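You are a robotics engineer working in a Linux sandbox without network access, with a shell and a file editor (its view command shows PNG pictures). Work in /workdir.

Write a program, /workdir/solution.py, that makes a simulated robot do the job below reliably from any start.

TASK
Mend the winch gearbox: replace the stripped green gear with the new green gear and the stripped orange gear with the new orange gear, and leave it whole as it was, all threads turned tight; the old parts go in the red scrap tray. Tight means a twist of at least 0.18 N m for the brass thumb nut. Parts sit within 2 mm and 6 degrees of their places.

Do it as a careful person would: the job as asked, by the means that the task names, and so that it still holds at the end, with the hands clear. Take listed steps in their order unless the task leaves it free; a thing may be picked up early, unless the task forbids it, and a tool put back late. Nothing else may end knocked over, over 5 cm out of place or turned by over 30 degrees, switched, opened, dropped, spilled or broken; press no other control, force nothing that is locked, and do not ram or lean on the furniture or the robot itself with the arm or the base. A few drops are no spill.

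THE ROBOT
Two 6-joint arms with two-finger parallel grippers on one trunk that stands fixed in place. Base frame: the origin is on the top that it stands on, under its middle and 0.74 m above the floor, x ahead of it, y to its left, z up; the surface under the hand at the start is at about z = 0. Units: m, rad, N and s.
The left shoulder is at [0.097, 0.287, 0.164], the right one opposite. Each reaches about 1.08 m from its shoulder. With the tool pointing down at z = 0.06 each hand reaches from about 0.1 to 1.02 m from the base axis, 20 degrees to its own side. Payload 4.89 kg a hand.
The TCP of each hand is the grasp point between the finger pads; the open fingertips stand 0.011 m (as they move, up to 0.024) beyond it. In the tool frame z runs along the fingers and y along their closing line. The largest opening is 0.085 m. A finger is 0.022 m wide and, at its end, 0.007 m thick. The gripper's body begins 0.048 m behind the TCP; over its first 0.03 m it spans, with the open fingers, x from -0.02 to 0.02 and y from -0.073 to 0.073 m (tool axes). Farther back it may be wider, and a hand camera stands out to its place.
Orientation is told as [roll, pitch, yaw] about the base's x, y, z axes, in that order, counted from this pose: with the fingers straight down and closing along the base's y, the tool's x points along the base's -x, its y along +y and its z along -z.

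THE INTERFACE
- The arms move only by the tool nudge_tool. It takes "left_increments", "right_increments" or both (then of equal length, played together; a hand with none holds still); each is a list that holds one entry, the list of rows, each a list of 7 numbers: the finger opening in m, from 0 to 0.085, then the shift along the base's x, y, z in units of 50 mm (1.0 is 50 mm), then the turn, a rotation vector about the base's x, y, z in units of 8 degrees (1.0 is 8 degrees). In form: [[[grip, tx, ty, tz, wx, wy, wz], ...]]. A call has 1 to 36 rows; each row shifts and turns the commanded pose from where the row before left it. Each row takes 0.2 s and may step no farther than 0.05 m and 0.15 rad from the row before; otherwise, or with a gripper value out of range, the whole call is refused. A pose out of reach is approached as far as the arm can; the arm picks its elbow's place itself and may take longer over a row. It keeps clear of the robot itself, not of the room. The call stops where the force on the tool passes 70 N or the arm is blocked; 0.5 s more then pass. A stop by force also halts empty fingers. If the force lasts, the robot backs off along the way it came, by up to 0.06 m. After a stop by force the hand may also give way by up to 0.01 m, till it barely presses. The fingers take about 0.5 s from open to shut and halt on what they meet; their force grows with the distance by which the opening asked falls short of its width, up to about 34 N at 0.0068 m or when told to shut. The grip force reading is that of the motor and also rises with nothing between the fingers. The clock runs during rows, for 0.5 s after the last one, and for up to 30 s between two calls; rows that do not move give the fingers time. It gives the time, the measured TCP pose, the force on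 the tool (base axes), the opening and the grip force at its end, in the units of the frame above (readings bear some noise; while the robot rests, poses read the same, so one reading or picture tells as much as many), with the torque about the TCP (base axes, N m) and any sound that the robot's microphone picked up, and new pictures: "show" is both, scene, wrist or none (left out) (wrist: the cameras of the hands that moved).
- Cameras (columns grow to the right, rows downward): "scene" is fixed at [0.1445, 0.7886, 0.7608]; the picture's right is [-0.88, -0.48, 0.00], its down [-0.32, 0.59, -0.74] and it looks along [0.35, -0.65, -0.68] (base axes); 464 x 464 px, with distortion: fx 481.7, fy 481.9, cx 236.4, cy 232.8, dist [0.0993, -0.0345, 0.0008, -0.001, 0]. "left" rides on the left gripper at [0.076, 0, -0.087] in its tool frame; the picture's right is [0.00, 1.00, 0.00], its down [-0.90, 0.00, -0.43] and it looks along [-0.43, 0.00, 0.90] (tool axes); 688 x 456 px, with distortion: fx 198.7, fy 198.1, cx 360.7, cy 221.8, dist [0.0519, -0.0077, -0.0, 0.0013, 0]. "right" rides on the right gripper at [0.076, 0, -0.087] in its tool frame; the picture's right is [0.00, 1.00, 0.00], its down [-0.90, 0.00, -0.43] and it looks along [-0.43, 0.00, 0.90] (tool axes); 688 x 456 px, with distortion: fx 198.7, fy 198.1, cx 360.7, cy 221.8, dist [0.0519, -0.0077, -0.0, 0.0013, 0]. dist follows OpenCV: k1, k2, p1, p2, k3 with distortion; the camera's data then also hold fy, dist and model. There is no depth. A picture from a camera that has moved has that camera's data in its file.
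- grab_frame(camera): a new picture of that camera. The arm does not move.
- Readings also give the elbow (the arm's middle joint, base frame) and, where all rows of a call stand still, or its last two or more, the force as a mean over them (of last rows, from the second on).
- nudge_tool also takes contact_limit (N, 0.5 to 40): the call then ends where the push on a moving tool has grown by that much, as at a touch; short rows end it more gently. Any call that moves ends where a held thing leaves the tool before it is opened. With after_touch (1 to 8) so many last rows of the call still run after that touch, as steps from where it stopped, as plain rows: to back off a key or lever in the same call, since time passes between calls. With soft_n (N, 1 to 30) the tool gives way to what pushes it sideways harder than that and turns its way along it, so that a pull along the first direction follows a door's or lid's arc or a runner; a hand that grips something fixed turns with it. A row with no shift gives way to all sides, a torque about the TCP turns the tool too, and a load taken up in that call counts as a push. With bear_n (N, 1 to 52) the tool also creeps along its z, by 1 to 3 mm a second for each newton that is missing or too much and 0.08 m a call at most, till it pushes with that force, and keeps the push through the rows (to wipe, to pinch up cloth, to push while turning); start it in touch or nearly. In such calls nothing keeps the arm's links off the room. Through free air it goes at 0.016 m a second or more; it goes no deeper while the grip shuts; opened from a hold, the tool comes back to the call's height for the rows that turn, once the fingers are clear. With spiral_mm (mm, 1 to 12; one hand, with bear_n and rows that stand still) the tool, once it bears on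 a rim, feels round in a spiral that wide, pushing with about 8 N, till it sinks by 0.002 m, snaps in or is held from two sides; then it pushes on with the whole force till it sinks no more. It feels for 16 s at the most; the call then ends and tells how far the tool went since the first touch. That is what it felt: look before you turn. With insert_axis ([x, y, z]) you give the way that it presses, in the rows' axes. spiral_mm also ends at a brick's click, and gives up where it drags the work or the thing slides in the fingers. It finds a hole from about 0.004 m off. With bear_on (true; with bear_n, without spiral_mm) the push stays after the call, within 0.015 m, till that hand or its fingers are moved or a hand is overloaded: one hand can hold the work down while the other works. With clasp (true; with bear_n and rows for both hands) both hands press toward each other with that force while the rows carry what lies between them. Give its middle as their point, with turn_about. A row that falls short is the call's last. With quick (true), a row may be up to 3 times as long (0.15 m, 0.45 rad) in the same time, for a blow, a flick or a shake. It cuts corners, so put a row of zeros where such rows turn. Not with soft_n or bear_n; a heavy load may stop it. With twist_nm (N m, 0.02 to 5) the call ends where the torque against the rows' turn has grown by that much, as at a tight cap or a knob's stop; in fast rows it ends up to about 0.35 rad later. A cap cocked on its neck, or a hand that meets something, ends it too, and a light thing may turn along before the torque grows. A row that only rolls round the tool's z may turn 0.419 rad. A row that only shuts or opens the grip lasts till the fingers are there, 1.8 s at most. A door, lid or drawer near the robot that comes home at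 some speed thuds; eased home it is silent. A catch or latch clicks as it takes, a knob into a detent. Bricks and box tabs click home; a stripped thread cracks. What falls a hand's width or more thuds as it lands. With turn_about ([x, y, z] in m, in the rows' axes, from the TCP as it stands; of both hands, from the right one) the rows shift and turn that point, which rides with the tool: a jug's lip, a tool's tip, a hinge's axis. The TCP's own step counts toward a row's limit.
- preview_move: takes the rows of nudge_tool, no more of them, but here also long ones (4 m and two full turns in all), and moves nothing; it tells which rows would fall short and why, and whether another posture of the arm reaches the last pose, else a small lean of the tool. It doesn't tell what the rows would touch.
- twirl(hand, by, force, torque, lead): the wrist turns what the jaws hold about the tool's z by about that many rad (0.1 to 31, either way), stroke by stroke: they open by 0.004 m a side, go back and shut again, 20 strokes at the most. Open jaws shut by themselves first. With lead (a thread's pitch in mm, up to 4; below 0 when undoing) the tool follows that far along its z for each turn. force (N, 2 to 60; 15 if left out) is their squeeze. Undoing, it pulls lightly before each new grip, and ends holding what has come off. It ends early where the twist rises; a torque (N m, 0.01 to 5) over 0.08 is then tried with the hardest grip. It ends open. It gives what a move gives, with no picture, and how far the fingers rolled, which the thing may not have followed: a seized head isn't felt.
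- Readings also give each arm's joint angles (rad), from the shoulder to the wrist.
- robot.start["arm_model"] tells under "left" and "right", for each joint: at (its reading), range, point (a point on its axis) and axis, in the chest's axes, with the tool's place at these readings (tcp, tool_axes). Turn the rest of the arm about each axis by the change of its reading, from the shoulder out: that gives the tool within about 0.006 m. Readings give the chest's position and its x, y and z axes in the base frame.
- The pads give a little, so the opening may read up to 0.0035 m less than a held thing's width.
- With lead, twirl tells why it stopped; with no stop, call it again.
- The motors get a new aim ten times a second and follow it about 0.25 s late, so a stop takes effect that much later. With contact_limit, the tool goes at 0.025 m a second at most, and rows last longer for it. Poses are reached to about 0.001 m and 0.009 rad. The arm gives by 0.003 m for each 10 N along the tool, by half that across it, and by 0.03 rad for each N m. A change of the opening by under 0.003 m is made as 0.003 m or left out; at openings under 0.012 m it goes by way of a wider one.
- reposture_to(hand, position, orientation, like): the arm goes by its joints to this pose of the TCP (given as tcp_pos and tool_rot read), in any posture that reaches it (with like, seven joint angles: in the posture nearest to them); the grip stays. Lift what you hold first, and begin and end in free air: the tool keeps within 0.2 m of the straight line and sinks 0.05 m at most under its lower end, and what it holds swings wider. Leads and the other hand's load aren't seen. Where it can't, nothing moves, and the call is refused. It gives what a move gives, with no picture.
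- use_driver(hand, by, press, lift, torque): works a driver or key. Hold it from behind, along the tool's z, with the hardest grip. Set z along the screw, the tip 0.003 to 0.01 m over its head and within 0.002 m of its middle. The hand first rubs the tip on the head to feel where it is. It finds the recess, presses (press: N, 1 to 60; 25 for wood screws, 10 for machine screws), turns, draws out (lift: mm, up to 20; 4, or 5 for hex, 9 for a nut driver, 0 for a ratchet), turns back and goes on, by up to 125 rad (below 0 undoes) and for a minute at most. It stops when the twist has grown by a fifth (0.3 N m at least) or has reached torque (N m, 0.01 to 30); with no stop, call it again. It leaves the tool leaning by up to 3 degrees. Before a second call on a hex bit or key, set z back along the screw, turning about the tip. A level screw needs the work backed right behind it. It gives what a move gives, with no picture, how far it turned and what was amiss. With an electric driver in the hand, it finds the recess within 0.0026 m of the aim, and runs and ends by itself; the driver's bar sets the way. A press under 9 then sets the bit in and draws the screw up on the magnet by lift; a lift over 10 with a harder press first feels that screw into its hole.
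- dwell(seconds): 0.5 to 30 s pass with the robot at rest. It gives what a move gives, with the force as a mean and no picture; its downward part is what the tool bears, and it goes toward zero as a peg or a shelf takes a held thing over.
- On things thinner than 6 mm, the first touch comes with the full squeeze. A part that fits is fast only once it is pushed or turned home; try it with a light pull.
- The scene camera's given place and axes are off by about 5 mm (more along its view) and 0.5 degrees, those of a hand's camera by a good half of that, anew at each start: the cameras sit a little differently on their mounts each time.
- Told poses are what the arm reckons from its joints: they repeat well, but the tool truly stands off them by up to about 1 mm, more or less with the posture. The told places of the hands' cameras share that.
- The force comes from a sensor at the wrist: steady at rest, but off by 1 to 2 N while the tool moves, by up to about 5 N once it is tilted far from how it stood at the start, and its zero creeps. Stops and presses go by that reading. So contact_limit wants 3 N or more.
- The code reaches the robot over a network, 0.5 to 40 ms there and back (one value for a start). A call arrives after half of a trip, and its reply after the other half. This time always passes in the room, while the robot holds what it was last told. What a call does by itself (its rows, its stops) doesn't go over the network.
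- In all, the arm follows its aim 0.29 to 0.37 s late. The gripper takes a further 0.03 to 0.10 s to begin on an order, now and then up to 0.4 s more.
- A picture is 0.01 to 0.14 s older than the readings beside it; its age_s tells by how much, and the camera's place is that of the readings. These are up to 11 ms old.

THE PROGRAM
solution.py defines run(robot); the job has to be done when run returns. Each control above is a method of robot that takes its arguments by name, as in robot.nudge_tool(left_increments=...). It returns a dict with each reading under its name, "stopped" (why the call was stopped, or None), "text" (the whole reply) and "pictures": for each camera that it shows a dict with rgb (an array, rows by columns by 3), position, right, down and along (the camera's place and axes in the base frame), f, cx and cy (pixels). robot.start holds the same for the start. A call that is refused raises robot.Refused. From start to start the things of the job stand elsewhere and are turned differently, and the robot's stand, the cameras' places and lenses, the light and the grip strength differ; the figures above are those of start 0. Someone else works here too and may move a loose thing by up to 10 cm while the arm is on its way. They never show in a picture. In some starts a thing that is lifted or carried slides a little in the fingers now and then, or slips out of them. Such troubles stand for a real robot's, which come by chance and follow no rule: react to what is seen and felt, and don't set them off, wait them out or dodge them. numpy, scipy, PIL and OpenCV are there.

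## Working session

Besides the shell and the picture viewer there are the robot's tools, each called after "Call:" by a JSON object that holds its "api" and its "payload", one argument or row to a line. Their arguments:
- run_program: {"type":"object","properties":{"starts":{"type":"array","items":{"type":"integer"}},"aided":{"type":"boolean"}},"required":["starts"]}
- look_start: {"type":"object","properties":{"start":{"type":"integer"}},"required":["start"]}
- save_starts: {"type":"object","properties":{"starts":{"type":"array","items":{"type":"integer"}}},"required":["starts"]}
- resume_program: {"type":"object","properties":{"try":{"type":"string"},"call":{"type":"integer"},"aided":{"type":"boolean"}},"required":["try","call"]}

Start 0 reads:
clock: 0.0
left_tcp_pos: [0.6101, 0.4343, 0.3764]
left_tool_rot: [0.0, 0.0, 0.0]
left_contact_force: [0.0, 0.0, 0.0]
left_moment: [0.0, 0.0, 0.0]
left_opening: 0.0852
left_grasp_force: 0.0
left_joint angles: [-0.272, 0.101, 0.0, 1.388, 1.489, 1.571, -0.272]
left_elbow: [0.103, 0.4248, 0.5868]
right_tcp_pos: [0.5552, -0.0768, 0.3681]
right_tool_rot: [0.0, 0.0, 0.002]
right_contact_force: [0.0, 0.0, 0.0]
right_moment: [0.0, 0.0, 0.0]
right_opening: 0.0852
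right_grasp_force: 0.1
right_joint angles: [0.382, 0.23, 0.0, 1.258, 1.487, 1.571, 0.38]
right_elbow: [0.147, -0.3772, 0.578]
chest position: [-0.0001, -0.0001, 0.1641]
chest axes: [[1.0, 0.0, 0.0], [0.0, 1.0, 0.0], [0.0, 0.0, 1.0]]
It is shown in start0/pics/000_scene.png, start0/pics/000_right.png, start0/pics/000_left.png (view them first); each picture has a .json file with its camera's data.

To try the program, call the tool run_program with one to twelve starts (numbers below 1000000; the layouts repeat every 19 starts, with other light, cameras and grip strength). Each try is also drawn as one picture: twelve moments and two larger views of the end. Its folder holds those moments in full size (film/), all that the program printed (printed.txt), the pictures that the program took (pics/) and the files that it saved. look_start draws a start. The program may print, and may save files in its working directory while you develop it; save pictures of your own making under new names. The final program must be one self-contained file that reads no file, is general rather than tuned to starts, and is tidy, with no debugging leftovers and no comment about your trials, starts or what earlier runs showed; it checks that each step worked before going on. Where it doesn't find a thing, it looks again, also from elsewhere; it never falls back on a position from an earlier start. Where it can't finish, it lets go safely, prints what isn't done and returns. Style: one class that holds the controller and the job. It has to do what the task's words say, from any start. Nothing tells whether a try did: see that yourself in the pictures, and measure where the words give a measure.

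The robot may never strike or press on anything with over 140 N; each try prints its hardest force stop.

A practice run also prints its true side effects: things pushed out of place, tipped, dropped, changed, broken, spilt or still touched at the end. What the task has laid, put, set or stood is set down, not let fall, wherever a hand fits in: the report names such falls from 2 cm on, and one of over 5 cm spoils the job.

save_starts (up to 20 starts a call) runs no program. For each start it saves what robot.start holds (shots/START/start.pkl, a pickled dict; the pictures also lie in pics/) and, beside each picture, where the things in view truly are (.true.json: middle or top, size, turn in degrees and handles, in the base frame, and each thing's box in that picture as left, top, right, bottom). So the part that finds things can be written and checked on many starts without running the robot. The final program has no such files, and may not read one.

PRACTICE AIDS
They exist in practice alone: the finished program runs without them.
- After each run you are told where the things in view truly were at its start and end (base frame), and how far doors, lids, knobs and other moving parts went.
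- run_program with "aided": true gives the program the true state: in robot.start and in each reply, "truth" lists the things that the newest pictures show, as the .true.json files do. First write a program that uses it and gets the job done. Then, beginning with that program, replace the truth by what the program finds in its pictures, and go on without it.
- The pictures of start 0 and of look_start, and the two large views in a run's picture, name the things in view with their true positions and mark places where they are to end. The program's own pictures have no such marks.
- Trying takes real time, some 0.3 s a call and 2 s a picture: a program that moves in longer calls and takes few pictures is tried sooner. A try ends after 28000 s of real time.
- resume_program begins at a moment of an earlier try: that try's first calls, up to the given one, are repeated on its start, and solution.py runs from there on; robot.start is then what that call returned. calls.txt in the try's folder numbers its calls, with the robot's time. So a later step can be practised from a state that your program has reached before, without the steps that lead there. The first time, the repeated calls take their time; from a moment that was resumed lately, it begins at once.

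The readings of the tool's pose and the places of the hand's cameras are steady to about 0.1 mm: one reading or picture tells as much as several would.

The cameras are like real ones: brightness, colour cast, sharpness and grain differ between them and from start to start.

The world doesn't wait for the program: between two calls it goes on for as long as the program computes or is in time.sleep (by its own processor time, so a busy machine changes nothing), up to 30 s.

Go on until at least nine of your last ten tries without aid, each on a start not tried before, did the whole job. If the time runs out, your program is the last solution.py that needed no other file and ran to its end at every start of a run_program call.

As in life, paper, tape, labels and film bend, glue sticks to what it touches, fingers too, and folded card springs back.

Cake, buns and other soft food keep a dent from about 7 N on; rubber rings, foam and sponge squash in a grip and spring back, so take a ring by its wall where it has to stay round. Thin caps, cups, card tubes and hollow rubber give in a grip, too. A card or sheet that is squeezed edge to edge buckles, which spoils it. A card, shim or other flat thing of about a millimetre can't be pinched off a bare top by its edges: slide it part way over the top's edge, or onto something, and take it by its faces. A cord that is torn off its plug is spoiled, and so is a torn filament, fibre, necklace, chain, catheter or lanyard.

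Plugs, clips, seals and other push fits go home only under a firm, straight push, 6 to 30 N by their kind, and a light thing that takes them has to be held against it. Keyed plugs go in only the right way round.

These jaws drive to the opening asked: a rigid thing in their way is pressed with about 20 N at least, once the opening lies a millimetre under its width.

```bash
cd /workdir; ls -laR . | head -50; cat start0/pics/*.json; nproc; free -g; python3 -V; pip list 2>/dev/null
```

```text
.:
total 16
drwxr-xr-x  4 agent agent 4096 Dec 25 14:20 .
drwxr-xr-x 22 root  root  4096 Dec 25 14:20 ..
drwxr-xr-x  2 agent agent 4096 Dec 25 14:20 pics
drwxr-xr-x  3 agent agent 4096 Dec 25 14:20 start0

./pics:
total 8
drwxr-xr-x 2 agent agent 4096 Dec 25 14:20 .
drwxr-xr-x 4 agent agent 4096 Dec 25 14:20 ..

./start0:
total 12
drwxr-xr-x 3 agent agent 4096 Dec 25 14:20 .
drwxr-xr-x 4 agent agent 4096 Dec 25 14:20 ..
drwxr-xr-x 2 agent agent 4096 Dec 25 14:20 pics

./start0/pics:
total 1160
drwxr-xr-x 2 agent agent   4096 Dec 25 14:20 .
drwxr-xr-x 3 agent agent   4096 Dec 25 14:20 ..
-rw-r--r-- 1 agent agent    270 Jan  1  1970 000_left.json
-rw-r--r-- 1 agent agent 380291 Jan  1  1970 000_left.png
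-rw-r--r-- 1 agent agent    274 Jan  1  1970 000_right.json
-rw-r--r-- 1 agent agent 434713 Jan  1  1970 000_right.png
-rw-r--r-- 1 agent agent    276 Jan  1  1970 000_scene.json
-rw-r--r-- 1 agent agent 344507 Jan  1  1970 000_scene.png
{"position": [0.5325, 0.4348, 0.4633], "right": [0.0008, 1.0, -0.0014], "down": [0.9031, -0.0, 0.4295], "along": [0.4295, -0.0016, -0.9031], "f": 198.7, "cx": 360.7, "cy": 221.8, "fy": 198.1, "dist": [0.0519, -0.0077, -0.0, 0.0013, 0], "model": "radial", "age_s": 0.038}{"position": [0.4798, -0.0779, 0.4548], "right": [-0.0006, 1.0, -0.0007], "down": [0.9032, 0.0008, 0.4292], "along": [0.4292, -0.0004, -0.9032], "f": 198.7, "cx": 360.7, "cy": 221.8, "fy": 198.1, "dist": [0.0519, -0.0077, -0.0, 0.0013, 0], "model": "radial", "age_s": 0.046}{"position": [0.1445, 0.7886, 0.7608], "right": [-0.8797, -0.4756, 0.0], "down": [-0.3217, 0.595, -0.7365], "along": [0.3503, -0.6479, -0.6764], "f": 481.7, "cx": 236.4, "cy": 232.8, "fy": 481.9, "dist": [0.0993, -0.0345, 0.0008, -0.001, 0], "model": "radial", "age_s": 0.084}2
               total        used        free      shared  buff/cache   available
Mem:               3           0           3           0           0           3
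Swap:              0           0           0
Python 3.13.15
```

View /workdir/start0/pics/000_scene.png

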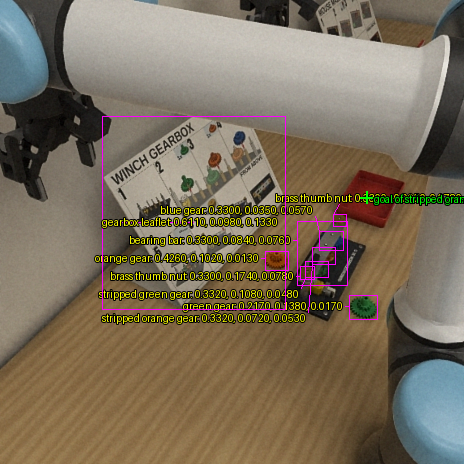

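View /workdir/start0/pics/000_right.png

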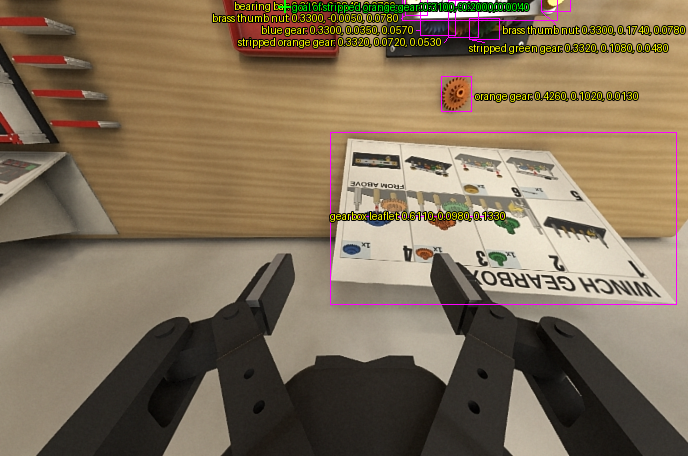

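View /workdir/start0/pics/000_left.png

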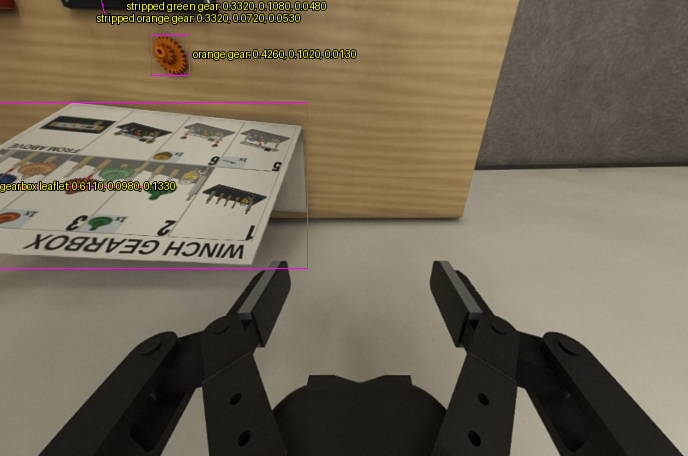

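Call:
{"api": "save_starts", "payload": {
  "starts": [0,1,2,3,4,5,6,7,8,9,10,11,12,13,14,15,16,17,18]
}}

```text
shots/0: start.pkl, pics/000_scene.true.json, pics/000_right.true.json, pics/000_left.true.json
shots/1: start.pkl, pics/000_scene.true.json, pics/000_right.true.json, pics/000_left.true.json
shots/2: start.pkl, pics/000_scene.true.json, pics/000_right.true.json, pics/000_left.true.json
shots/3: start.pkl, pics/000_scene.true.json, pics/000_right.true.json, pics/000_left.true.json
shots/4: start.pkl, pics/000_scene.true.json, pics/000_right.true.json, pics/000_left.true.json
shots/5: start.pkl, pics/000_scene.true.json, pics/000_right.true.json, pics/000_left.true.json
shots/6: start.pkl, pics/000_scene.true.json, pics/000_right.true.json, pics/000_left.true.json
shots/7: start.pkl, pics/000_scene.true.json, pics/000_right.true.json, pics/000_left.true.json
shots/8: start.pkl, pics/000_scene.true.json, pics/000_right.true.json, pics/000_left.true.json
shots/9: start.pkl, pics/000_scene.true.json, pics/000_right.true.json, pics/000_left.true.json
shots/10: start.pkl, pics/000_scene.true.json, pics/000_right.true.json, pics/000_left.true.json
shots/11: start.pkl, pics/000_scene.true.json, pics/000_right.true.json, pics/000_left.true.json
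shots/12: start.pkl, pics/000_scene.true.json, pics/000_right.true.json, pics/000_left.true.json
shots/13: start.pkl, pics/000_scene.true.json, pics/000_right.true.json, pics/000_left.true.json
shots/14: start.pkl, pics/000_scene.true.json, pics/000_right.true.json, pics/000_left.true.json
shots/15: start.pkl, pics/000_scene.true.json, pics/000_right.true.json, pics/000_left.true.json
shots/16: start.pkl, pics/000_scene.true.json, pics/000_right.true.json, pics/000_left.true.json
shots/17: start.pkl, pics/000_scene.true.json, pics/000_right.true.json, pics/000_left.true.json
shots/18: start.pkl, pics/000_scene.true.json, pics/000_right.true.json, pics/000_left.true.json
```

```bash
cd /workdir; ls -R shots/0; cat shots/0/pics/000_scene.true.json; python3 -c "
import pickle,pprint,numpy as np
s=pickle.load(open('shots/0/start.pkl','rb'))
def sh(d,i=0):
    for k,v in d.items():
        if isinstance(v,dict): print(' '*i+k+':'); sh(v,i+2)
        elif isinstance(v,np.ndarray) and v.size>20: print(' '*i+k, v.shape, v.dtype)
        else: print(' '*i+k, repr(v))
sh(s)
"; python3 -c "
import cv2,scipy,numpy,PIL;print(cv2.__version__,scipy.__version__,numpy.__version__,PIL.__version__)"; python3 -c "import matplotlib"
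```

```text
shots/0:
pics
start.pkl

shots/0/pics:
000_left.json
000_left.png
000_left.true.json
000_right.json
000_right.png
000_right.true.json
000_scene.json
000_scene.png
000_scene.true.json
{"time_s": 0.0, "things": [{"name": "bearing bar", "centre": [0.33, 0.084, 0.076], "size": [0.207, 0.03, 0.02], "yaw": -90.0, "tilt": 0, "foot_top_z": [0.066, 0.086], "box": [297, 221, 347, 285]}, {"name": "green gear", "centre": [0.217, 0.138, 0.017], "size": [0.051, 0.051, 0.034], "yaw": -49.0, "tilt": 0, "foot_top_z": [0.0, 0.034], "box": [349, 295, 377, 319]}, {"name": "orange gear", "centre": [0.426, 0.102, 0.013], "size": [0.051, 0.051, 0.025], "yaw": 177.0, "tilt": 0, "foot_top_z": [0.0, 0.025], "box": [265, 251, 288, 270]}, {"name": "blue gear", "centre": [0.33, 0.035, 0.057], "size": [0.051, 0.051, 0.016], "yaw": -90.0, "tilt": 0, "foot_top_z": [0.049, 0.065], "box": [319, 231, 343, 250]}, {"name": "brass thumb nut", "centre": [0.33, 0.174, 0.078], "size": [0.025, 0.025, 0.015], "yaw": -90.0, "tilt": 0, "foot_top_z": [0.071, 0.086], "box": [300, 266, 314, 279]}, {"name": "brass thumb nut", "centre": [0.33, -0.005, 0.078], "size": [0.025, 0.025, 0.015], "yaw": -90.0, "tilt": 0, "foot_top_z": [0.071, 0.086], "box": [333, 214, 346, 226]}, {"name": "stripped green gear", "centre": [0.332, 0.108, 0.048], "size": [0.051, 0.046, 0.034], "yaw": -90.0, "tilt": 0, "foot_top_z": [0.031, 0.065], "box": [305, 261, 328, 277]}, {"name": "stripped orange gear", "centre": [0.332, 0.072, 0.053], "size": [0.051, 0.046, 0.025], "yaw": -90.0, "tilt": 0, "foot_top_z": [0.04, 0.065], "box": [312, 247, 335, 264]}, {"name": "red scrap tray inside", "top": [0.31, -0.2, 0.004], "size": [0.156, 0.106], "yaw": -90.0}, {"name": "gearbox leaflet", "centre": [0.611, 0.098, 0.133], "size": [0.42, 0.193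, 0.265], "yaw": -94.0, "tilt": 0, "foot_top_z": [0.0, 0.265], "box": [102, 116, 285, 309]}]}stopped None
text 'clock: 0.0\nleft_tcp_pos: [0.6101, 0.4343, 0.3764]\nleft_tool_rot: [0.0, 0.0, 0.0]\nleft_contact_force: [0.0, 0.0, 0.0]\nleft_moment: [0.0, 0.0, 0.0]\nleft_opening: 0.0852\nleft_grasp_force: 0.0\nleft_joint angles: [-0.272, 0.101, 0.0, 1.388, 1.489, 1.571, -0.272]\nleft_elbow: [0.103, 0.4248, 0.5868]\nright_tcp_pos: [0.5552, -0.0768, 0.3681]\nright_tool_rot: [0.0, 0.0, 0.002]\nright_contact_force: [0.0, 0.0, 0.0]\nright_moment: [0.0, 0.0, 0.0]\nright_opening: 0.0852\nright_grasp_force: 0.1\nright_joint angles: [0.382, 0.23, 0.0, 1.258, 1.487, 1.571, 0.38]\nright_elbow: [0.147, -0.3772, 0.578]\nchest position: [-0.0001, -0.0001, 0.1641]\nchest axes: [[1.0, 0.0, 0.0], [0.0, 1.0, 0.0], [0.0, 0.0, 1.0]]'
clock 0.0
left_tcp_pos [0.6101, 0.4343, 0.3764]
left_tool_rot [0.0, 0.0, 0.0]
left_contact_force [0.0, 0.0, 0.0]
left_moment [0.0, 0.0, 0.0]
left_opening 0.0852
left_grasp_force 0.0
left_joint angles [-0.272, 0.101, 0.0, 1.388, 1.489, 1.571, -0.272]
left_elbow [0.103, 0.4248, 0.5868]
right_tcp_pos [0.5552, -0.0768, 0.3681]
right_tool_rot [0.0, 0.0, 0.002]
right_contact_force [0.0, 0.0, 0.0]
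right_moment [0.0, 0.0, 0.0]
right_opening 0.0852
right_grasp_force 0.1
right_joint angles [0.382, 0.23, 0.0, 1.258, 1.487, 1.571, 0.38]
right_elbow [0.147, -0.3772, 0.578]
chest position [-0.0001, -0.0001, 0.1641]
chest axes [[1.0, 0.0, 0.0], [0.0, 1.0, 0.0], [0.0, 0.0, 1.0]]
pictures:
  scene:
    position array([0.1445, 0.7886, 0.7608])
    right array([-0.8797, -0.4756,  0.    ])
    down array([-0.3217,  0.595 , -0.7365])
    along array([ 0.3503, -0.6479, -0.6764])
    f 481.7
    cx 236.4
    cy 232.8
    fy 481.9
    dist array([ 0.0993, -0.0345,  0.0008, -0.001 ,  0.    ])
    model 'radial'
    age_s 0.084
    rgb (464, 464, 3) uint8
  right:
    position array([ 0.4798, -0.0779,  0.4548])
    right array([-6.e-04,  1.e+00, -7.e-04])
    down array([9.032e-01, 8.000e-04, 4.292e-01])
    along array([ 4.292e-01, -4.000e-04, -9.032e-01])
    f 198.7
    cx 360.7
    cy 221.8
    fy 198.1
    dist array([ 0.0519, -0.0077, -0.    ,  0.0013,  0.    ])
    model 'radial'
    age_s 0.046
    rgb (456, 688, 3) uint8
  left:
    position array([0.5325, 0.4348, 0.4633])
    right array([ 8.0e-04,  1.0e+00, -1.4e-03])
    down array([ 0.9031, -0.    ,  0.4295])
    along array([ 0.4295, -0.0016, -0.9031])
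    f 198.7
    cx 360.7
    cy 221.8
    fy 198.1
    dist array([ 0.0519, -0.0077, -0.    ,  0.0013,  0.    ])
    model 'radial'
    age_s 0.038
    rgb (456, 688, 3) uint8
arm_model:
  left:
    at [-0.27245, 0.1014, 0.0, 1.38823, 1.48911, 1.57027, -0.27279]
    range [[-2.96706, 2.96706], [-1.65806, 1.95477], [0.0, 0.0], [0.03491, 2.86234], [-1.15192, 4.76475], [-2.96706, 2.96706], [-3.05433, 3.05433]]
    point [[0.06, 0.42, 0.0], [0.0971, 0.2871, 0.0], [0.0971, 0.2871, 0.0], [0.1033, 0.4248, 0.4229], [0.4796, 0.5299, 0.4546], [0.5138, 0.4076, 0.4546], [0.61, 0.4344, 0.3546]]
    axis [[0.0, 0.0, -1.0], [-0.269, 0.9631, 0.0], [0.0, 0.0, 0.0], [-0.269, 0.9631, 0.0], [0.269, -0.9631, 0.0], [0.9631, 0.269, -0.0006], [0.0004, 0.0007, 1.0]]
    slides [False, False, False, False, False, False, False]
    tcp [0.61, 0.4343, 0.2125]
    tool_axes [[-1.0, 0.0005, 0.0004], [0.0005, 1.0, -0.0007], [-0.0004, -0.0007, -1.0]]
  right:
    at [0.38153, 0.23003, 0.0, 1.25768, 1.48702, 1.57062, 0.38048]
    range [[-2.96706, 2.96706], [-1.65806, 1.95477], [0.0, 0.0], [0.03491, 2.86234], [-1.15192, 4.76475], [-2.96706, 2.96706], [-3.05433, 3.05433]]
    point [[0.06, -0.42, 0.0], [0.0086, -0.2919, 0.0], [0.0086, -0.2919, 0.0], [0.1473, -0.3774, 0.4138], [0.5099, -0.2319, 0.4464], [0.4626, -0.1141, 0.4464], [0.5553, -0.0768, 0.3463]]
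    axis [[0.0, 0.0, 1.0], [-0.3724, 0.9281, 0.0], [0.0, 0.0, 0.0], [-0.3724, 0.9281, 0.0], [0.3724, -0.9281, 0.0], [-0.9281, -0.3724, 0.0007], [-0.0007, 0.0, -1.0]]
    slides [False, False, False, False, False, False, False]
    tcp [0.5552, -0.0768, 0.2043]
    tool_axes [[-1.0, -0.0011, 0.0007], [-0.0011, 1.0, 0.0], [-0.0007, 0.0, -1.0]]
4.12.0 1.16.1 2.3.5 12.3.0Traceback (most recent call last):
  File "<string>", line 1, in <module>
    import matplotlib
ModuleNotFoundError: No module named 'matplotlib'
```

```bash
cd /workdir; python3 -c "
import json,pickle,glob
import numpy as np
for i in range(19):
    s=pickle.load(open(f'shots/{i}/start.pkl','rb'))
    print('==',i,'L',s['left_tcp_pos'],'R',s['right_tcp_pos'],'scene',s['pictures']['scene']['position'],s['pictures']['scene']['along'],s['pictures']['scene']['f'],s['pictures']['right']['f'],s['pictures']['right']['rgb'].shape, s['chest position'])
    seen={}
    for c in ['scene','right','left']:
        for t in json.load(open(f'shots/{i}/pics/000_{c}.true.json'))['things']:
            k=(t['name'],tuple(t.get('centre',t.get('top'))))
            seen.setdefault(k,[t,''])[1]+=c[0]
    for k,(t,c) in sorted(seen.items()): print('   ',k,t['size'],t['yaw'],t.get('foot_top_z'),c)
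"
python3 -c "
import cv2,numpy as np
ims=[cv2.imread(f'/workdir/shots/{i}/pics/000_scene.png') for i in range(19)]
ims.append(ims[0]*0)
for k in range(2):
  r=[np.hstack(ims[k*10+j*4:k*10+j*4+4]) for j in range(2)]
ims=[cv2.resize(i,(464,464)) for i in ims]
cv2.imwrite('/tmp/m1.png',np.vstack([np.hstack(ims[j*4:j*4+4]) for j in range(3)]))
cv2.imwrite('/tmp/m2.png',np.vstack([np.hstack(ims[j*4:j*4+4]) for j in range(3,5)]))
"
```

```text
== 0 L [0.6101, 0.4343, 0.3764] R [0.5552, -0.0768, 0.3681] scene [0.1445 0.7886 0.7608] [ 0.3503 -0.6479 -0.6764] 481.7 198.7 (456, 688, 3) [-0.0001, -0.0001, 0.1641]
    ('bearing bar', (0.33, 0.084, 0.076)) [0.207, 0.03, 0.02] -90.0 [0.066, 0.086] srl
    ('blue gear', (0.33, 0.035, 0.057)) [0.051, 0.051, 0.016] -90.0 [0.049, 0.065] srl
    ('brass thumb nut', (0.33, -0.005, 0.078)) [0.025, 0.025, 0.015] -90.0 [0.071, 0.086] srl
    ('brass thumb nut', (0.33, 0.174, 0.078)) [0.025, 0.025, 0.015] -90.0 [0.071, 0.086] srl
    ('gearbox leaflet', (0.611, 0.098, 0.133)) [0.42, 0.193, 0.265] -94.0 [0.0, 0.265] srl
    ('green gear', (0.217, 0.138, 0.017)) [0.051, 0.051, 0.034] -49.0 [0.0, 0.034] srl
    ('orange gear', (0.426, 0.102, 0.013)) [0.051, 0.051, 0.025] 177.0 [0.0, 0.025] srl
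    ('red scrap tray inside', (0.31, -0.2, 0.004)) [0.156, 0.106] -90.0 None srl
    ('stripped green gear', (0.332, 0.108, 0.048)) [0.051, 0.046, 0.034] -90.0 [0.031, 0.065] srl
    ('stripped orange gear', (0.332, 0.072, 0.053)) [0.051, 0.046, 0.025] -90.0 [0.04, 0.065] srl
== 1 L [0.6169, 0.3848, 0.3385] R [0.6121, -0.1643, 0.2956] scene [0.0335 0.1162 1.0639] [ 0.3585 -0.0265 -0.9332] 479.1 198.7 (456, 688, 3) [-0.0003, -0.0, 0.164]
    ('bearing bar', (0.33, 0.034, 0.076)) [0.207, 0.03, 0.02] -90.0 [0.066, 0.086] srl
    ('blue gear', (0.33, -0.015, 0.057)) [0.051, 0.051, 0.016] -90.0 [0.049, 0.065] srl
    ('brass thumb nut', (0.33, -0.055, 0.078)) [0.025, 0.025, 0.015] -90.0 [0.071, 0.086] srl
    ('brass thumb nut', (0.33, 0.124, 0.078)) [0.025, 0.025, 0.015] -90.0 [0.071, 0.086] srl
    ('gearbox leaflet', (0.575, -0.082, 0.133)) [0.42, 0.193, 0.265] -105.0 [0.0, 0.265] srl
    ('green gear', (0.46, 0.278, 0.017)) [0.051, 0.051, 0.034] -10.0 [0.0, 0.034] srl
    ('orange gear', (0.298, 0.226, 0.013)) [0.051, 0.051, 0.025] -39.0 [0.0, 0.025] srl
    ('red scrap tray', (0.31, -0.25, 0.015)) [0.17, 0.12, 0.03] -90.0 [0.0, 0.03] srl
    ('red scrap tray inside', (0.31, -0.25, 0.004)) [0.156, 0.106] -90.0 None srl
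    ('stripped green gear', (0.332, 0.058, 0.048)) [0.051, 0.046, 0.034] -90.0 [0.031, 0.065] srl
    ('stripped orange gear', (0.332, 0.022, 0.053)) [0.051, 0.046, 0.025] -90.0 [0.04, 0.065] srl
== 2 L [0.5417, 0.1475, 0.3117] R [0.5593, -0.3744, 0.3387] scene [0.0339 0.5909 0.6044] [ 0.4165 -0.6835 -0.5994] 614.8 198.7 (456, 688, 3) [0.0002, -0.0, 0.1642]
    ('bearing bar', (0.28, -0.065, 0.076)) [0.207, 0.03, 0.02] -90.0 [0.066, 0.086] srl
    ('blue gear', (0.28, -0.114, 0.057)) [0.051, 0.051, 0.016] -90.0 [0.049, 0.065] srl
    ('brass thumb nut', (0.28, -0.155, 0.078)) [0.025, 0.025, 0.015] -90.0 [0.071, 0.086] srl
    ('brass thumb nut', (0.28, 0.024, 0.078)) [0.025, 0.025, 0.015] -90.0 [0.071, 0.086] srl
    ('gearbox leaflet', (0.542, -0.154, 0.133)) [0.42, 0.193, 0.265] -99.0 [0.0, 0.265] srl
    ('green gear', (0.114, 0.109, 0.017)) [0.051, 0.051, 0.034] -139.0 [0.0, 0.034] srl
    ('orange gear', (0.309, 0.168, 0.013)) [0.051, 0.051, 0.025] -45.0 [0.0, 0.025] srl
    ('red scrap tray', (0.26, -0.35, 0.015)) [0.17, 0.12, 0.03] -90.0 [0.0, 0.03] srl
    ('red scrap tray inside', (0.26, -0.35, 0.004)) [0.156, 0.106] -90.0 None srl
    ('stripped green gear', (0.282, -0.042, 0.048)) [0.051, 0.046, 0.034] -90.0 [0.031, 0.065] srl
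    ('stripped orange gear', (0.282, -0.078, 0.053)) [0.051, 0.046, 0.025] -90.0 [0.04, 0.065] srl
== 3 L [0.5481, 0.1238, 0.3442] R [0.5857, -0.3577, 0.3675] scene [-0.103  -0.0014  0.8347] [ 0.3598 -0.0086 -0.933 ] 197.7 198.7 (456, 688, 3) [-0.0001, 0.0, 0.164]
    ('bearing bar', (0.28, -0.066, 0.076)) [0.207, 0.03, 0.02] -90.0 [0.066, 0.086] srl
    ('blue gear', (0.28, -0.115, 0.057)) [0.051, 0.051, 0.016] -90.0 [0.049, 0.065] srl
    ('brass thumb nut', (0.28, -0.155, 0.078)) [0.025, 0.025, 0.015] -90.0 [0.071, 0.086] srl
    ('brass thumb nut', (0.28, 0.024, 0.078)) [0.025, 0.025, 0.015] -90.0 [0.071, 0.086] srl
    ('gearbox leaflet', (0.456, -0.085, 0.133)) [0.42, 0.193, 0.265] -91.0 [0.0, 0.265] srl
    ('green gear', (0.125, 0.026, 0.017)) [0.051, 0.051, 0.034] 101.0 [0.0, 0.034] srl
    ('orange gear', (0.145, 0.278, 0.013)) [0.051, 0.051, 0.025] 69.0 [0.0, 0.025] srl
    ('red scrap tray inside', (0.26, -0.35, 0.004)) [0.156, 0.106] -90.0 None srl
    ('stripped green gear', (0.282, -0.042, 0.048)) [0.051, 0.046, 0.034] -90.0 [0.031, 0.065] srl
    ('stripped orange gear', (0.282, -0.078, 0.053)) [0.051, 0.046, 0.025] -90.0 [0.04, 0.065] srl
== 4 L [0.4815, 0.287, 0.3439] R [0.5416, -0.1459, 0.3206] scene [ 0.0219 -0.6303  0.6744] [ 0.3785  0.6217 -0.6857] 619.9 198.7 (456, 688, 3) [-0.0, -0.0, 0.1638]
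    ('bearing bar', (0.28, 0.034, 0.076)) [0.207, 0.03, 0.02] -90.0 [0.066, 0.086] srl
    ('blue gear', (0.28, -0.015, 0.057)) [0.051, 0.051, 0.016] -90.0 [0.049, 0.065] srl
    ('brass thumb nut', (0.28, -0.055, 0.078)) [0.025, 0.025, 0.015] -90.0 [0.071, 0.086] srl
    ('brass thumb nut', (0.28, 0.124, 0.078)) [0.025, 0.025, 0.015] -90.0 [0.071, 0.086] srl
    ('gearbox leaflet', (0.479, 0.025, 0.133)) [0.42, 0.193, 0.265] -78.0 [0.0, 0.265] srl
    ('orange gear', (0.369, 0.349, 0.013)) [0.051, 0.051, 0.025] -59.0 [0.0, 0.025] srl
    ('red scrap tray', (0.26, -0.25, 0.015)) [0.17, 0.12, 0.03] -90.0 [0.0, 0.03] srl
    ('red scrap tray inside', (0.26, -0.25, 0.004)) [0.156, 0.106] -90.0 None srl
    ('stripped green gear', (0.282, 0.058, 0.048)) [0.051, 0.046, 0.034] -90.0 [0.031, 0.065] srl
    ('stripped orange gear', (0.282, 0.022, 0.053)) [0.051, 0.046, 0.025] -90.0 [0.04, 0.065] srl
== 5 L [0.5342, 0.1704, 0.3796] R [0.4961, -0.2619, 0.3671] scene [ 0.1249 -0.7203  0.7019] [ 0.2256  0.7042 -0.6732] 528.8 198.7 (456, 688, 3) [-0.0, 0.0, 0.164]
    ('bearing bar', (0.33, -0.016, 0.076)) [0.207, 0.03, 0.02] -90.0 [0.066, 0.086] srl
    ('blue gear', (0.33, -0.065, 0.057)) [0.051, 0.051, 0.016] -90.0 [0.049, 0.065] srl
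    ('brass thumb nut', (0.33, -0.105, 0.078)) [0.025, 0.025, 0.015] -90.0 [0.071, 0.086] srl
    ('brass thumb nut', (0.33, 0.074, 0.078)) [0.025, 0.025, 0.015] -90.0 [0.071, 0.086] srl
    ('gearbox leaflet', (0.603, 0.027, 0.133)) [0.42, 0.193, 0.265] -87.0 [0.0, 0.265] srl
    ('green gear', (0.443, 0.024, 0.017)) [0.051, 0.051, 0.034] 53.0 [0.0, 0.034] srl
    ('orange gear', (0.374, 0.192, 0.013)) [0.051, 0.051, 0.025] 92.0 [0.0, 0.025] srl
    ('red scrap tray', (0.31, -0.3, 0.015)) [0.17, 0.12, 0.03] -90.0 [0.0, 0.03] srl
    ('red scrap tray inside', (0.31, -0.3, 0.004)) [0.156, 0.106] -90.0 None srl
    ('stripped green gear', (0.332, 0.008, 0.048)) [0.051, 0.046, 0.034] -90.0 [0.031, 0.065] srl
    ('stripped orange gear', (0.332, -0.028, 0.053)) [0.051, 0.046, 0.025] -90.0 [0.04, 0.065] srl
== 6 L [0.6345, 0.4198, 0.3508] R [0.5446, -0.1323, 0.3252] scene [ 0.0331 -0.4192  0.9501] [ 0.3948  0.5686 -0.7217] 569.6 198.7 (456, 688, 3) [-0.0002, -0.0002, 0.1639]
    ('bearing bar', (0.33, 0.034, 0.076)) [0.207, 0.03, 0.02] -90.0 [0.066, 0.086] srl
    ('blue gear', (0.33, -0.015, 0.057)) [0.051, 0.051, 0.016] -90.0 [0.049, 0.065] srl
    ('brass thumb nut', (0.33, -0.055, 0.078)) [0.025, 0.025, 0.015] -90.0 [0.071, 0.086] srl
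    ('brass thumb nut', (0.33, 0.124, 0.078)) [0.025, 0.025, 0.015] -90.0 [0.071, 0.086] srl
    ('gearbox leaflet', (0.586, -0.004, 0.133)) [0.42, 0.193, 0.265] -86.0 [0.0, 0.265] srl
    ('green gear', (0.223, 0.291, 0.017)) [0.051, 0.051, 0.034] -71.0 [0.0, 0.034] srl
    ('orange gear', (0.367, 0.198, 0.013)) [0.051, 0.051, 0.025] 150.0 [0.0, 0.025] srl
    ('red scrap tray', (0.31, -0.25, 0.015)) [0.17, 0.12, 0.03] -90.0 [0.0, 0.03] srl
    ('red scrap tray inside', (0.31, -0.25, 0.004)) [0.156, 0.106] -90.0 None srl
    ('stripped green gear', (0.332, 0.058, 0.048)) [0.051, 0.046, 0.034] -90.0 [0.031, 0.065] srl
    ('stripped orange gear', (0.332, 0.022, 0.053)) [0.051, 0.046, 0.025] -90.0 [0.04, 0.065] srl
== 7 L [0.5557, 0.3984, 0.3192] R [0.5277, -0.1898, 0.3703] scene [-0.0274 -0.0277  1.0539] [ 0.3825  0.0726 -0.9211] 531.7 198.7 (456, 688, 3) [-0.0, 0.0, 0.1641]
    ('bearing bar', (0.28, 0.034, 0.076)) [0.207, 0.03, 0.02] -90.0 [0.066, 0.086] srl
    ('blue gear', (0.28, -0.015, 0.057)) [0.051, 0.051, 0.016] -90.0 [0.049, 0.065] srl
    ('brass thumb nut', (0.28, -0.055, 0.078)) [0.025, 0.025, 0.015] -90.0 [0.071, 0.086] srl
    ('brass thumb nut', (0.28, 0.124, 0.078)) [0.025, 0.025, 0.015] -90.0 [0.071, 0.086] srl
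    ('gearbox leaflet', (0.51, -0.038, 0.133)) [0.42, 0.193, 0.265] -86.0 [0.0, 0.265] srl
    ('green gear', (0.294, 0.224, 0.017)) [0.051, 0.051, 0.034] 175.0 [0.0, 0.034] srl
    ('orange gear', (0.486, 0.289, 0.013)) [0.051, 0.051, 0.025] 23.0 [0.0, 0.025] srl
    ('red scrap tray inside', (0.26, -0.25, 0.004)) [0.156, 0.106] -90.0 None srl
    ('stripped green gear', (0.282, 0.058, 0.048)) [0.051, 0.046, 0.034] -90.0 [0.031, 0.065] srl
    ('stripped orange gear', (0.282, 0.022, 0.053)) [0.051, 0.046, 0.025] -90.0 [0.04, 0.065] srl
== 8 L [0.4957, 0.3438, 0.3578] R [0.5544, -0.0846, 0.3559] scene [0.184  0.7785 0.6755] [ 0.172  -0.7802 -0.6014] 492.6 198.7 (456, 688, 3) [0.0, -0.0, 0.1639]
    ('bearing bar', (0.33, 0.084, 0.076)) [0.207, 0.03, 0.02] -90.0 [0.066, 0.086] srl
    ('blue gear', (0.33, 0.035, 0.057)) [0.051, 0.051, 0.016] -90.0 [0.049, 0.065] srl
    ('brass thumb nut', (0.33, -0.005, 0.078)) [0.025, 0.025, 0.015] -90.0 [0.071, 0.086] srl
    ('brass thumb nut', (0.33, 0.174, 0.078)) [0.025, 0.025, 0.015] -90.0 [0.071, 0.086] srl
    ('gearbox leaflet', (0.596, 0.187, 0.133)) [0.42, 0.193, 0.265] -93.0 [0.0, 0.265] srl
    ('green gear', (0.431, 0.147, 0.017)) [0.051, 0.051, 0.034] 80.0 [0.0, 0.034] srl
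    ('orange gear', (0.157, 0.048, 0.013)) [0.051, 0.051, 0.025] 43.0 [0.0, 0.025] srl
    ('red scrap tray', (0.31, -0.2, 0.015)) [0.17, 0.12, 0.03] -90.0 [0.0, 0.03] srl
    ('red scrap tray inside', (0.31, -0.2, 0.004)) [0.156, 0.106] -90.0 None srl
    ('stripped green gear', (0.332, 0.108, 0.048)) [0.051, 0.046, 0.034] -90.0 [0.031, 0.065] srl
    ('stripped orange gear', (0.332, 0.072, 0.053)) [0.051, 0.046, 0.025] -90.0 [0.04, 0.065] srl
== 9 L [0.4595, 0.1176, 0.3786] R [0.6211, -0.4277, 0.2913] scene [0.0026 0.3379 0.9195] [ 0.3528 -0.4853 -0.8   ] 478.3 198.7 (456, 688, 3) [0.0001, 0.0, 0.164]
    ('bearing bar', (0.28, -0.066, 0.076)) [0.207, 0.03, 0.02] -90.0 [0.066, 0.086] srl
    ('blue gear', (0.28, -0.115, 0.057)) [0.051, 0.051, 0.016] -90.0 [0.049, 0.065] srl
    ('brass thumb nut', (0.28, -0.155, 0.078)) [0.025, 0.025, 0.015] -90.0 [0.071, 0.086] srl
    ('brass thumb nut', (0.28, 0.024, 0.078)) [0.025, 0.025, 0.015] -90.0 [0.071, 0.086] srl
    ('gearbox leaflet', (0.556, -0.01, 0.133)) [0.42, 0.193, 0.265] -88.0 [0.0, 0.265] srl
    ('green gear', (0.365, -0.115, 0.017)) [0.051, 0.051, 0.034] 47.0 [0.0, 0.034] srl
    ('orange gear', (0.332, 0.192, 0.013)) [0.051, 0.051, 0.025] -130.0 [0.0, 0.025] srl
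    ('red scrap tray inside', (0.26, -0.35, 0.004)) [0.156, 0.106] -90.0 None srl
    ('stripped green gear', (0.282, -0.042, 0.048)) [0.051, 0.046, 0.034] -90.0 [0.031, 0.065] srl
    ('stripped orange gear', (0.282, -0.078, 0.053)) [0.051, 0.046, 0.025] -90.0 [0.04, 0.065] srl
== 10 L [0.5603, -0.0223, 0.3374] R [0.5609, -0.5817, 0.2944] scene [ 0.0129 -0.1254  0.9986] [ 0.3884 -0.0632 -0.9193] 420.9 198.7 (456, 688, 3) [0.0001, 0.0, 0.164]
    ('bearing bar', (0.28, -0.115, 0.076)) [0.207, 0.03, 0.02] -90.0 [0.066, 0.086] srl
    ('blue gear', (0.28, -0.164, 0.057)) [0.051, 0.051, 0.016] -90.0 [0.049, 0.065] srl
    ('brass thumb nut', (0.28, -0.205, 0.078)) [0.025, 0.025, 0.015] -90.0 [0.071, 0.086] srl
    ('brass thumb nut', (0.28, -0.026, 0.078)) [0.025, 0.025, 0.015] -90.0 [0.071, 0.086] srl
    ('gearbox leaflet', (0.561, -0.133, 0.133)) [0.42, 0.193, 0.265] -91.0 [0.0, 0.265] srl
    ('green gear', (0.135, -0.065, 0.017)) [0.051, 0.051, 0.034] 67.0 [0.0, 0.034] srl
    ('maze wall', (0.34, -0.791, 0.018)) [0.085, 0.01, 0.036] -90.0 [0.0, 0.036] srl
    ('maze wall', (0.386, -0.791, 0.018)) [0.085, 0.01, 0.036] -90.0 [0.0, 0.036] srl
    ('maze wall', (0.432, -0.791, 0.018)) [0.085, 0.01, 0.036] -90.0 [0.0, 0.036] srl
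    ('orange gear', (0.377, -0.145, 0.013)) [0.051, 0.051, 0.025] 45.0 [0.0, 0.025] srl
    ('stripped green gear', (0.282, -0.092, 0.048)) [0.051, 0.046, 0.034] -90.0 [0.031, 0.065] srl
    ('stripped orange gear', (0.282, -0.128, 0.053)) [0.051, 0.046, 0.025] -90.0 [0.04, 0.065] srl
== 11 L [0.6722, 0.3353, 0.28] R [0.5706, -0.2622, 0.3003] scene [ 0.0809 -0.5016  0.9283] [ 0.2538  0.6264 -0.737 ] 619.9 198.7 (456, 688, 3) [0.0002, -0.0002, 0.164]
    ('bearing bar', (0.33, -0.016, 0.076)) [0.207, 0.03, 0.02] -90.0 [0.066, 0.086] srl
    ('blue gear', (0.33, -0.065, 0.057)) [0.051, 0.051, 0.016] -90.0 [0.049, 0.065] srl
    ('brass thumb nut', (0.33, -0.105, 0.078)) [0.025, 0.025, 0.015] -90.0 [0.071, 0.086] srl
    ('brass thumb nut', (0.33, 0.074, 0.078)) [0.025, 0.025, 0.015] -90.0 [0.071, 0.086] srl
    ('gearbox leaflet', (0.575, 0.085, 0.133)) [0.42, 0.193, 0.265] -85.0 [0.0, 0.265] srl
    ('orange gear', (0.383, 0.286, 0.013)) [0.051, 0.051, 0.025] 3.0 [0.0, 0.025] srl
    ('red scrap tray', (0.31, -0.3, 0.015)) [0.17, 0.12, 0.03] -90.0 [0.0, 0.03] srl
    ('stripped green gear', (0.332, 0.008, 0.048)) [0.051, 0.046, 0.034] -90.0 [0.031, 0.065] srl
    ('stripped orange gear', (0.332, -0.028, 0.053)) [0.051, 0.046, 0.025] -90.0 [0.04, 0.065] srl
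== 12 L [0.5582, 0.0582, 0.3092] R [0.6324, -0.4742, 0.3059] scene [0.028  0.7072 0.4967] [ 0.2679 -0.8891 -0.3711] 423.8 198.7 (456, 688, 3) [0.0, 0.0001, 0.1641]
    ('bearing bar', (0.33, -0.066, 0.076)) [0.207, 0.03, 0.02] -90.0 [0.066, 0.086] srl
    ('blue gear', (0.33, -0.115, 0.057)) [0.051, 0.051, 0.016] -90.0 [0.049, 0.065] srl
    ('brass thumb nut', (0.33, -0.155, 0.078)) [0.025, 0.025, 0.015] -90.0 [0.071, 0.086] srl
    ('brass thumb nut', (0.33, 0.024, 0.078)) [0.025, 0.025, 0.015] -90.0 [0.071, 0.086] srl
    ('gearbox leaflet', (0.579, 0.043, 0.133)) [0.42, 0.193, 0.265] -91.0 [0.0, 0.265] srl
    ('green gear', (0.395, 0.108, 0.017)) [0.051, 0.051, 0.034] -56.0 [0.0, 0.034] srl
    ('maze wall', (0.436, -0.741, 0.018)) [0.085, 0.01, 0.036] -90.0 [0.0, 0.036] srl
    ('maze wall', (0.482, -0.741, 0.018)) [0.085, 0.01, 0.036] -90.0 [0.0, 0.036] srl
    ('orange gear', (0.197, 0.096, 0.013)) [0.051, 0.051, 0.025] 167.0 [0.0, 0.025] srl
    ('red scrap tray inside', (0.31, -0.35, 0.004)) [0.156, 0.106] -90.0 None srl
    ('stripped green gear', (0.332, -0.042, 0.048)) [0.051, 0.046, 0.034] -90.0 [0.031, 0.065] srl
    ('stripped orange gear', (0.332, -0.078, 0.053)) [0.051, 0.046, 0.025] -90.0 [0.04, 0.065] srl
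== 13 L [0.5171, 0.3625, 0.3286] R [0.4685, -0.0791, 0.3505] scene [-0.0205 -0.2516  1.0607] [ 0.2384  0.3848 -0.8917] 443.4 198.7 (456, 688, 3) [-0.0001, -0.0001, 0.1638]
    ('bearing bar', (0.28, 0.034, 0.076)) [0.207, 0.03, 0.02] -90.0 [0.066, 0.086] srl
    ('blue gear', (0.28, -0.015, 0.057)) [0.051, 0.051, 0.016] -90.0 [0.049, 0.065] srl
    ('brass thumb nut', (0.28, -0.055, 0.078)) [0.025, 0.025, 0.015] -90.0 [0.071, 0.086] srl
    ('brass thumb nut', (0.28, 0.124, 0.078)) [0.025, 0.025, 0.015] -90.0 [0.071, 0.086] srl
    ('gearbox leaflet', (0.55, -0.03, 0.133)) [0.42, 0.193, 0.265] -92.0 [0.0, 0.265] srl
    ('green gear', (0.381, 0.21, 0.017)) [0.051, 0.051, 0.034] 120.0 [0.0, 0.034] srl
    ('orange gear', (0.14, 0.27, 0.013)) [0.051, 0.051, 0.025] 115.0 [0.0, 0.025] srl
    ('red scrap tray', (0.26, -0.25, 0.015)) [0.17, 0.12, 0.03] -90.0 [0.0, 0.03] srl
    ('red scrap tray inside', (0.26, -0.25, 0.004)) [0.156, 0.106] -90.0 None srl
    ('stripped green gear', (0.282, 0.058, 0.048)) [0.051, 0.046, 0.034] -90.0 [0.031, 0.065] srl
    ('stripped orange gear', (0.282, 0.022, 0.053)) [0.051, 0.046, 0.025] -90.0 [0.04, 0.065] srl
== 14 L [0.3878, 0.0213, 0.3784] R [0.5242, -0.5039, 0.2794] scene [0.1353 0.5742 0.6166] [ 0.1601 -0.8078 -0.5672] 527.6 198.7 (456, 688, 3) [0.0, 0.0001, 0.1641]
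    ('bearing bar', (0.28, -0.065, 0.076)) [0.207, 0.03, 0.02] -90.0 [0.066, 0.086] srl
    ('blue gear', (0.28, -0.114, 0.057)) [0.051, 0.051, 0.016] -90.0 [0.049, 0.065] srl
    ('brass thumb nut', (0.28, -0.155, 0.078)) [0.025, 0.025, 0.015] -90.0 [0.071, 0.086] srl
    ('brass thumb nut', (0.28, 0.024, 0.078)) [0.025, 0.025, 0.015] -90.0 [0.071, 0.086] srl
    ('gearbox leaflet', (0.555, -0.062, 0.133)) [0.42, 0.193, 0.265] -93.0 [0.0, 0.265] srl
    ('green gear', (0.342, 0.121, 0.017)) [0.051, 0.051, 0.034] 162.0 [0.0, 0.034] srl
    ('maze wall', (0.248, -0.741, 0.018)) [0.085, 0.01, 0.036] -90.0 [0.0, 0.036] srl
    ('maze wall', (0.294, -0.741, 0.018)) [0.085, 0.01, 0.036] -90.0 [0.0, 0.036] srl
    ('maze wall', (0.34, -0.741, 0.018)) [0.085, 0.01, 0.036] -90.0 [0.0, 0.036] srl
    ('maze wall', (0.386, -0.741, 0.018)) [0.085, 0.01, 0.036] -90.0 [0.0, 0.036] srl
    ('maze wall', (0.432, -0.741, 0.018)) [0.085, 0.01, 0.036] -90.0 [0.0, 0.036] srl
    ('orange gear', (0.384, 0.007, 0.013)) [0.051, 0.051, 0.025] 55.0 [0.0, 0.025] srl
    ('red scrap tray', (0.26, -0.35, 0.015)) [0.17, 0.12, 0.03] -90.0 [0.0, 0.03] srl
    ('red scrap tray inside', (0.26, -0.35, 0.004)) [0.156, 0.106] -90.0 None srl
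    ('stripped green gear', (0.282, -0.042, 0.048)) [0.051, 0.046, 0.034] -90.0 [0.031, 0.065] srl
    ('stripped orange gear', (0.282, -0.078, 0.053)) [0.051, 0.046, 0.025] -90.0 [0.04, 0.065] srl
== 15 L [0.5861, 0.1706, 0.3463] R [0.6082, -0.4483, 0.3318] scene [0.093  0.7048 0.516 ] [ 0.3595 -0.8347 -0.4172] 513.6 198.7 (456, 688, 3) [-0.0001, 0.0, 0.1639]
    ('bearing bar', (0.28, -0.016, 0.076)) [0.207, 0.03, 0.02] -90.0 [0.066, 0.086] srl
    ('blue gear', (0.28, -0.065, 0.057)) [0.051, 0.051, 0.016] -90.0 [0.049, 0.065] srl
    ('brass thumb nut', (0.28, -0.105, 0.078)) [0.025, 0.025, 0.015] -90.0 [0.071, 0.086] srl
    ('brass thumb nut', (0.28, 0.074, 0.078)) [0.025, 0.025, 0.015] -90.0 [0.071, 0.086] srl
    ('gearbox leaflet', (0.557, 0.066, 0.133)) [0.42, 0.193, 0.265] -90.0 [0.0, 0.265] srl
    ('green gear', (0.141, 0.131, 0.017)) [0.051, 0.051, 0.034] 125.0 [0.0, 0.034] srl
    ('maze wall', (0.432, -0.691, 0.018)) [0.085, 0.01, 0.036] -90.0 [0.0, 0.036] srl
    ('orange gear', (0.384, -0.047, 0.013)) [0.051, 0.051, 0.025] -76.0 [0.0, 0.025] srl
    ('red scrap tray inside', (0.26, -0.3, 0.004)) [0.156, 0.106] -90.0 None srl
    ('stripped green gear', (0.282, 0.008, 0.048)) [0.051, 0.046, 0.034] -90.0 [0.031, 0.065] srl
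    ('stripped orange gear', (0.282, -0.028, 0.053)) [0.051, 0.046, 0.025] -90.0 [0.04, 0.065] srl
== 16 L [0.5197, 0.2117, 0.3312] R [0.5156, -0.221, 0.341] scene [-0.2684 -0.9031  0.9064] [ 0.4506  0.6322 -0.6304] 619.9 198.7 (456, 688, 3) [0.0, -0.0001, 0.164]
    ('bearing bar', (0.33, -0.016, 0.076)) [0.207, 0.03, 0.02] -90.0 [0.066, 0.086] srl
    ('blue gear', (0.33, -0.065, 0.057)) [0.051, 0.051, 0.016] -90.0 [0.049, 0.065] srl
    ('brass thumb nut', (0.33, -0.105, 0.078)) [0.025, 0.025, 0.015] -90.0 [0.071, 0.086] srl
    ('brass thumb nut', (0.33, 0.074, 0.078)) [0.025, 0.025, 0.015] -90.0 [0.071, 0.086] srl
    ('gearbox leaflet', (0.559, -0.039, 0.133)) [0.42, 0.193, 0.265] -86.0 [0.0, 0.265] srl
    ('green gear', (0.307, 0.2, 0.017)) [0.051, 0.051, 0.034] -72.0 [0.0, 0.034] srl
    ('red scrap tray', (0.31, -0.3, 0.015)) [0.17, 0.12, 0.03] -90.0 [0.0, 0.03] srl
    ('red scrap tray inside', (0.31, -0.3, 0.004)) [0.156, 0.106] -90.0 None srl
    ('stripped green gear', (0.332, 0.008, 0.048)) [0.051, 0.046, 0.034] -90.0 [0.031, 0.065] srl
    ('stripped orange gear', (0.332, -0.028, 0.053)) [0.051, 0.046, 0.025] -90.0 [0.04, 0.065] srl
== 17 L [0.5302, 0.1834, 0.3032] R [0.5108, -0.2315, 0.2826] scene [-0.0044  0.0036  1.0449] [ 0.2044 -0.0335 -0.9783] 404.8 198.7 (456, 688, 3) [-0.0001, 0.0001, 0.164]
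    ('bearing bar', (0.28, -0.016, 0.076)) [0.207, 0.03, 0.02] -90.0 [0.066, 0.086] srl
    ('blue gear', (0.28, -0.065, 0.057)) [0.051, 0.051, 0.016] -90.0 [0.049, 0.065] srl
    ('brass thumb nut', (0.28, -0.105, 0.078)) [0.025, 0.025, 0.015] -90.0 [0.071, 0.086] srl
    ('brass thumb nut', (0.28, 0.074, 0.078)) [0.025, 0.025, 0.015] -90.0 [0.071, 0.086] srl
    ('gearbox leaflet', (0.549, -0.068, 0.133)) [0.42, 0.193, 0.265] -88.0 [0.0, 0.265] srl
    ('green gear', (0.142, -0.008, 0.017)) [0.051, 0.051, 0.034] 83.0 [0.0, 0.034] srl
    ('orange gear', (0.123, 0.204, 0.013)) [0.051, 0.051, 0.025] 55.0 [0.0, 0.025] srl
    ('red scrap tray', (0.26, -0.3, 0.015)) [0.17, 0.12, 0.03] -90.0 [0.0, 0.03] srl
    ('red scrap tray inside', (0.26, -0.3, 0.004)) [0.156, 0.106] -90.0 None srl
    ('stripped green gear', (0.282, 0.008, 0.048)) [0.051, 0.046, 0.034] -90.0 [0.031, 0.065] srl
    ('stripped orange gear', (0.282, -0.028, 0.053)) [0.051, 0.046, 0.025] -90.0 [0.04, 0.065] srl
== 18 L [0.4898, 0.2738, 0.3451] R [0.5591, -0.0521, 0.2799] scene [ 0.1398 -0.6355  0.6615] [ 0.2641  0.6825 -0.6815] 619.9 198.7 (456, 688, 3) [-0.0001, 0.0, 0.164]
    ('bearing bar', (0.33, 0.084, 0.076)) [0.207, 0.03, 0.02] -90.0 [0.066, 0.086] srl
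    ('blue gear', (0.33, 0.035, 0.057)) [0.051, 0.051, 0.016] -90.0 [0.049, 0.065] srl
    ('brass thumb nut', (0.33, -0.005, 0.078)) [0.025, 0.025, 0.015] -90.0 [0.071, 0.086] srl
    ('brass thumb nut', (0.33, 0.174, 0.078)) [0.025, 0.025, 0.015] -90.0 [0.071, 0.086] srl
    ('gearbox leaflet', (0.58, -0.006, 0.133)) [0.42, 0.193, 0.265] -79.0 [0.0, 0.265] srl
    ('green gear', (0.205, 0.039, 0.017)) [0.051, 0.051, 0.034] -40.0 [0.0, 0.034] srl
    ('orange gear', (0.4, 0.167, 0.013)) [0.051, 0.051, 0.025] -173.0 [0.0, 0.025] srl
    ('red scrap tray', (0.31, -0.2, 0.015)) [0.17, 0.12, 0.03] -90.0 [0.0, 0.03] srl
    ('red scrap tray inside', (0.31, -0.2, 0.004)) [0.156, 0.106] -90.0 None srl
    ('stripped green gear', (0.332, 0.108, 0.048)) [0.051, 0.046, 0.034] -90.0 [0.031, 0.065] srl
    ('stripped orange gear', (0.332, 0.072, 0.053)) [0.051, 0.046, 0.025] -90.0 [0.04, 0.065] srl
```

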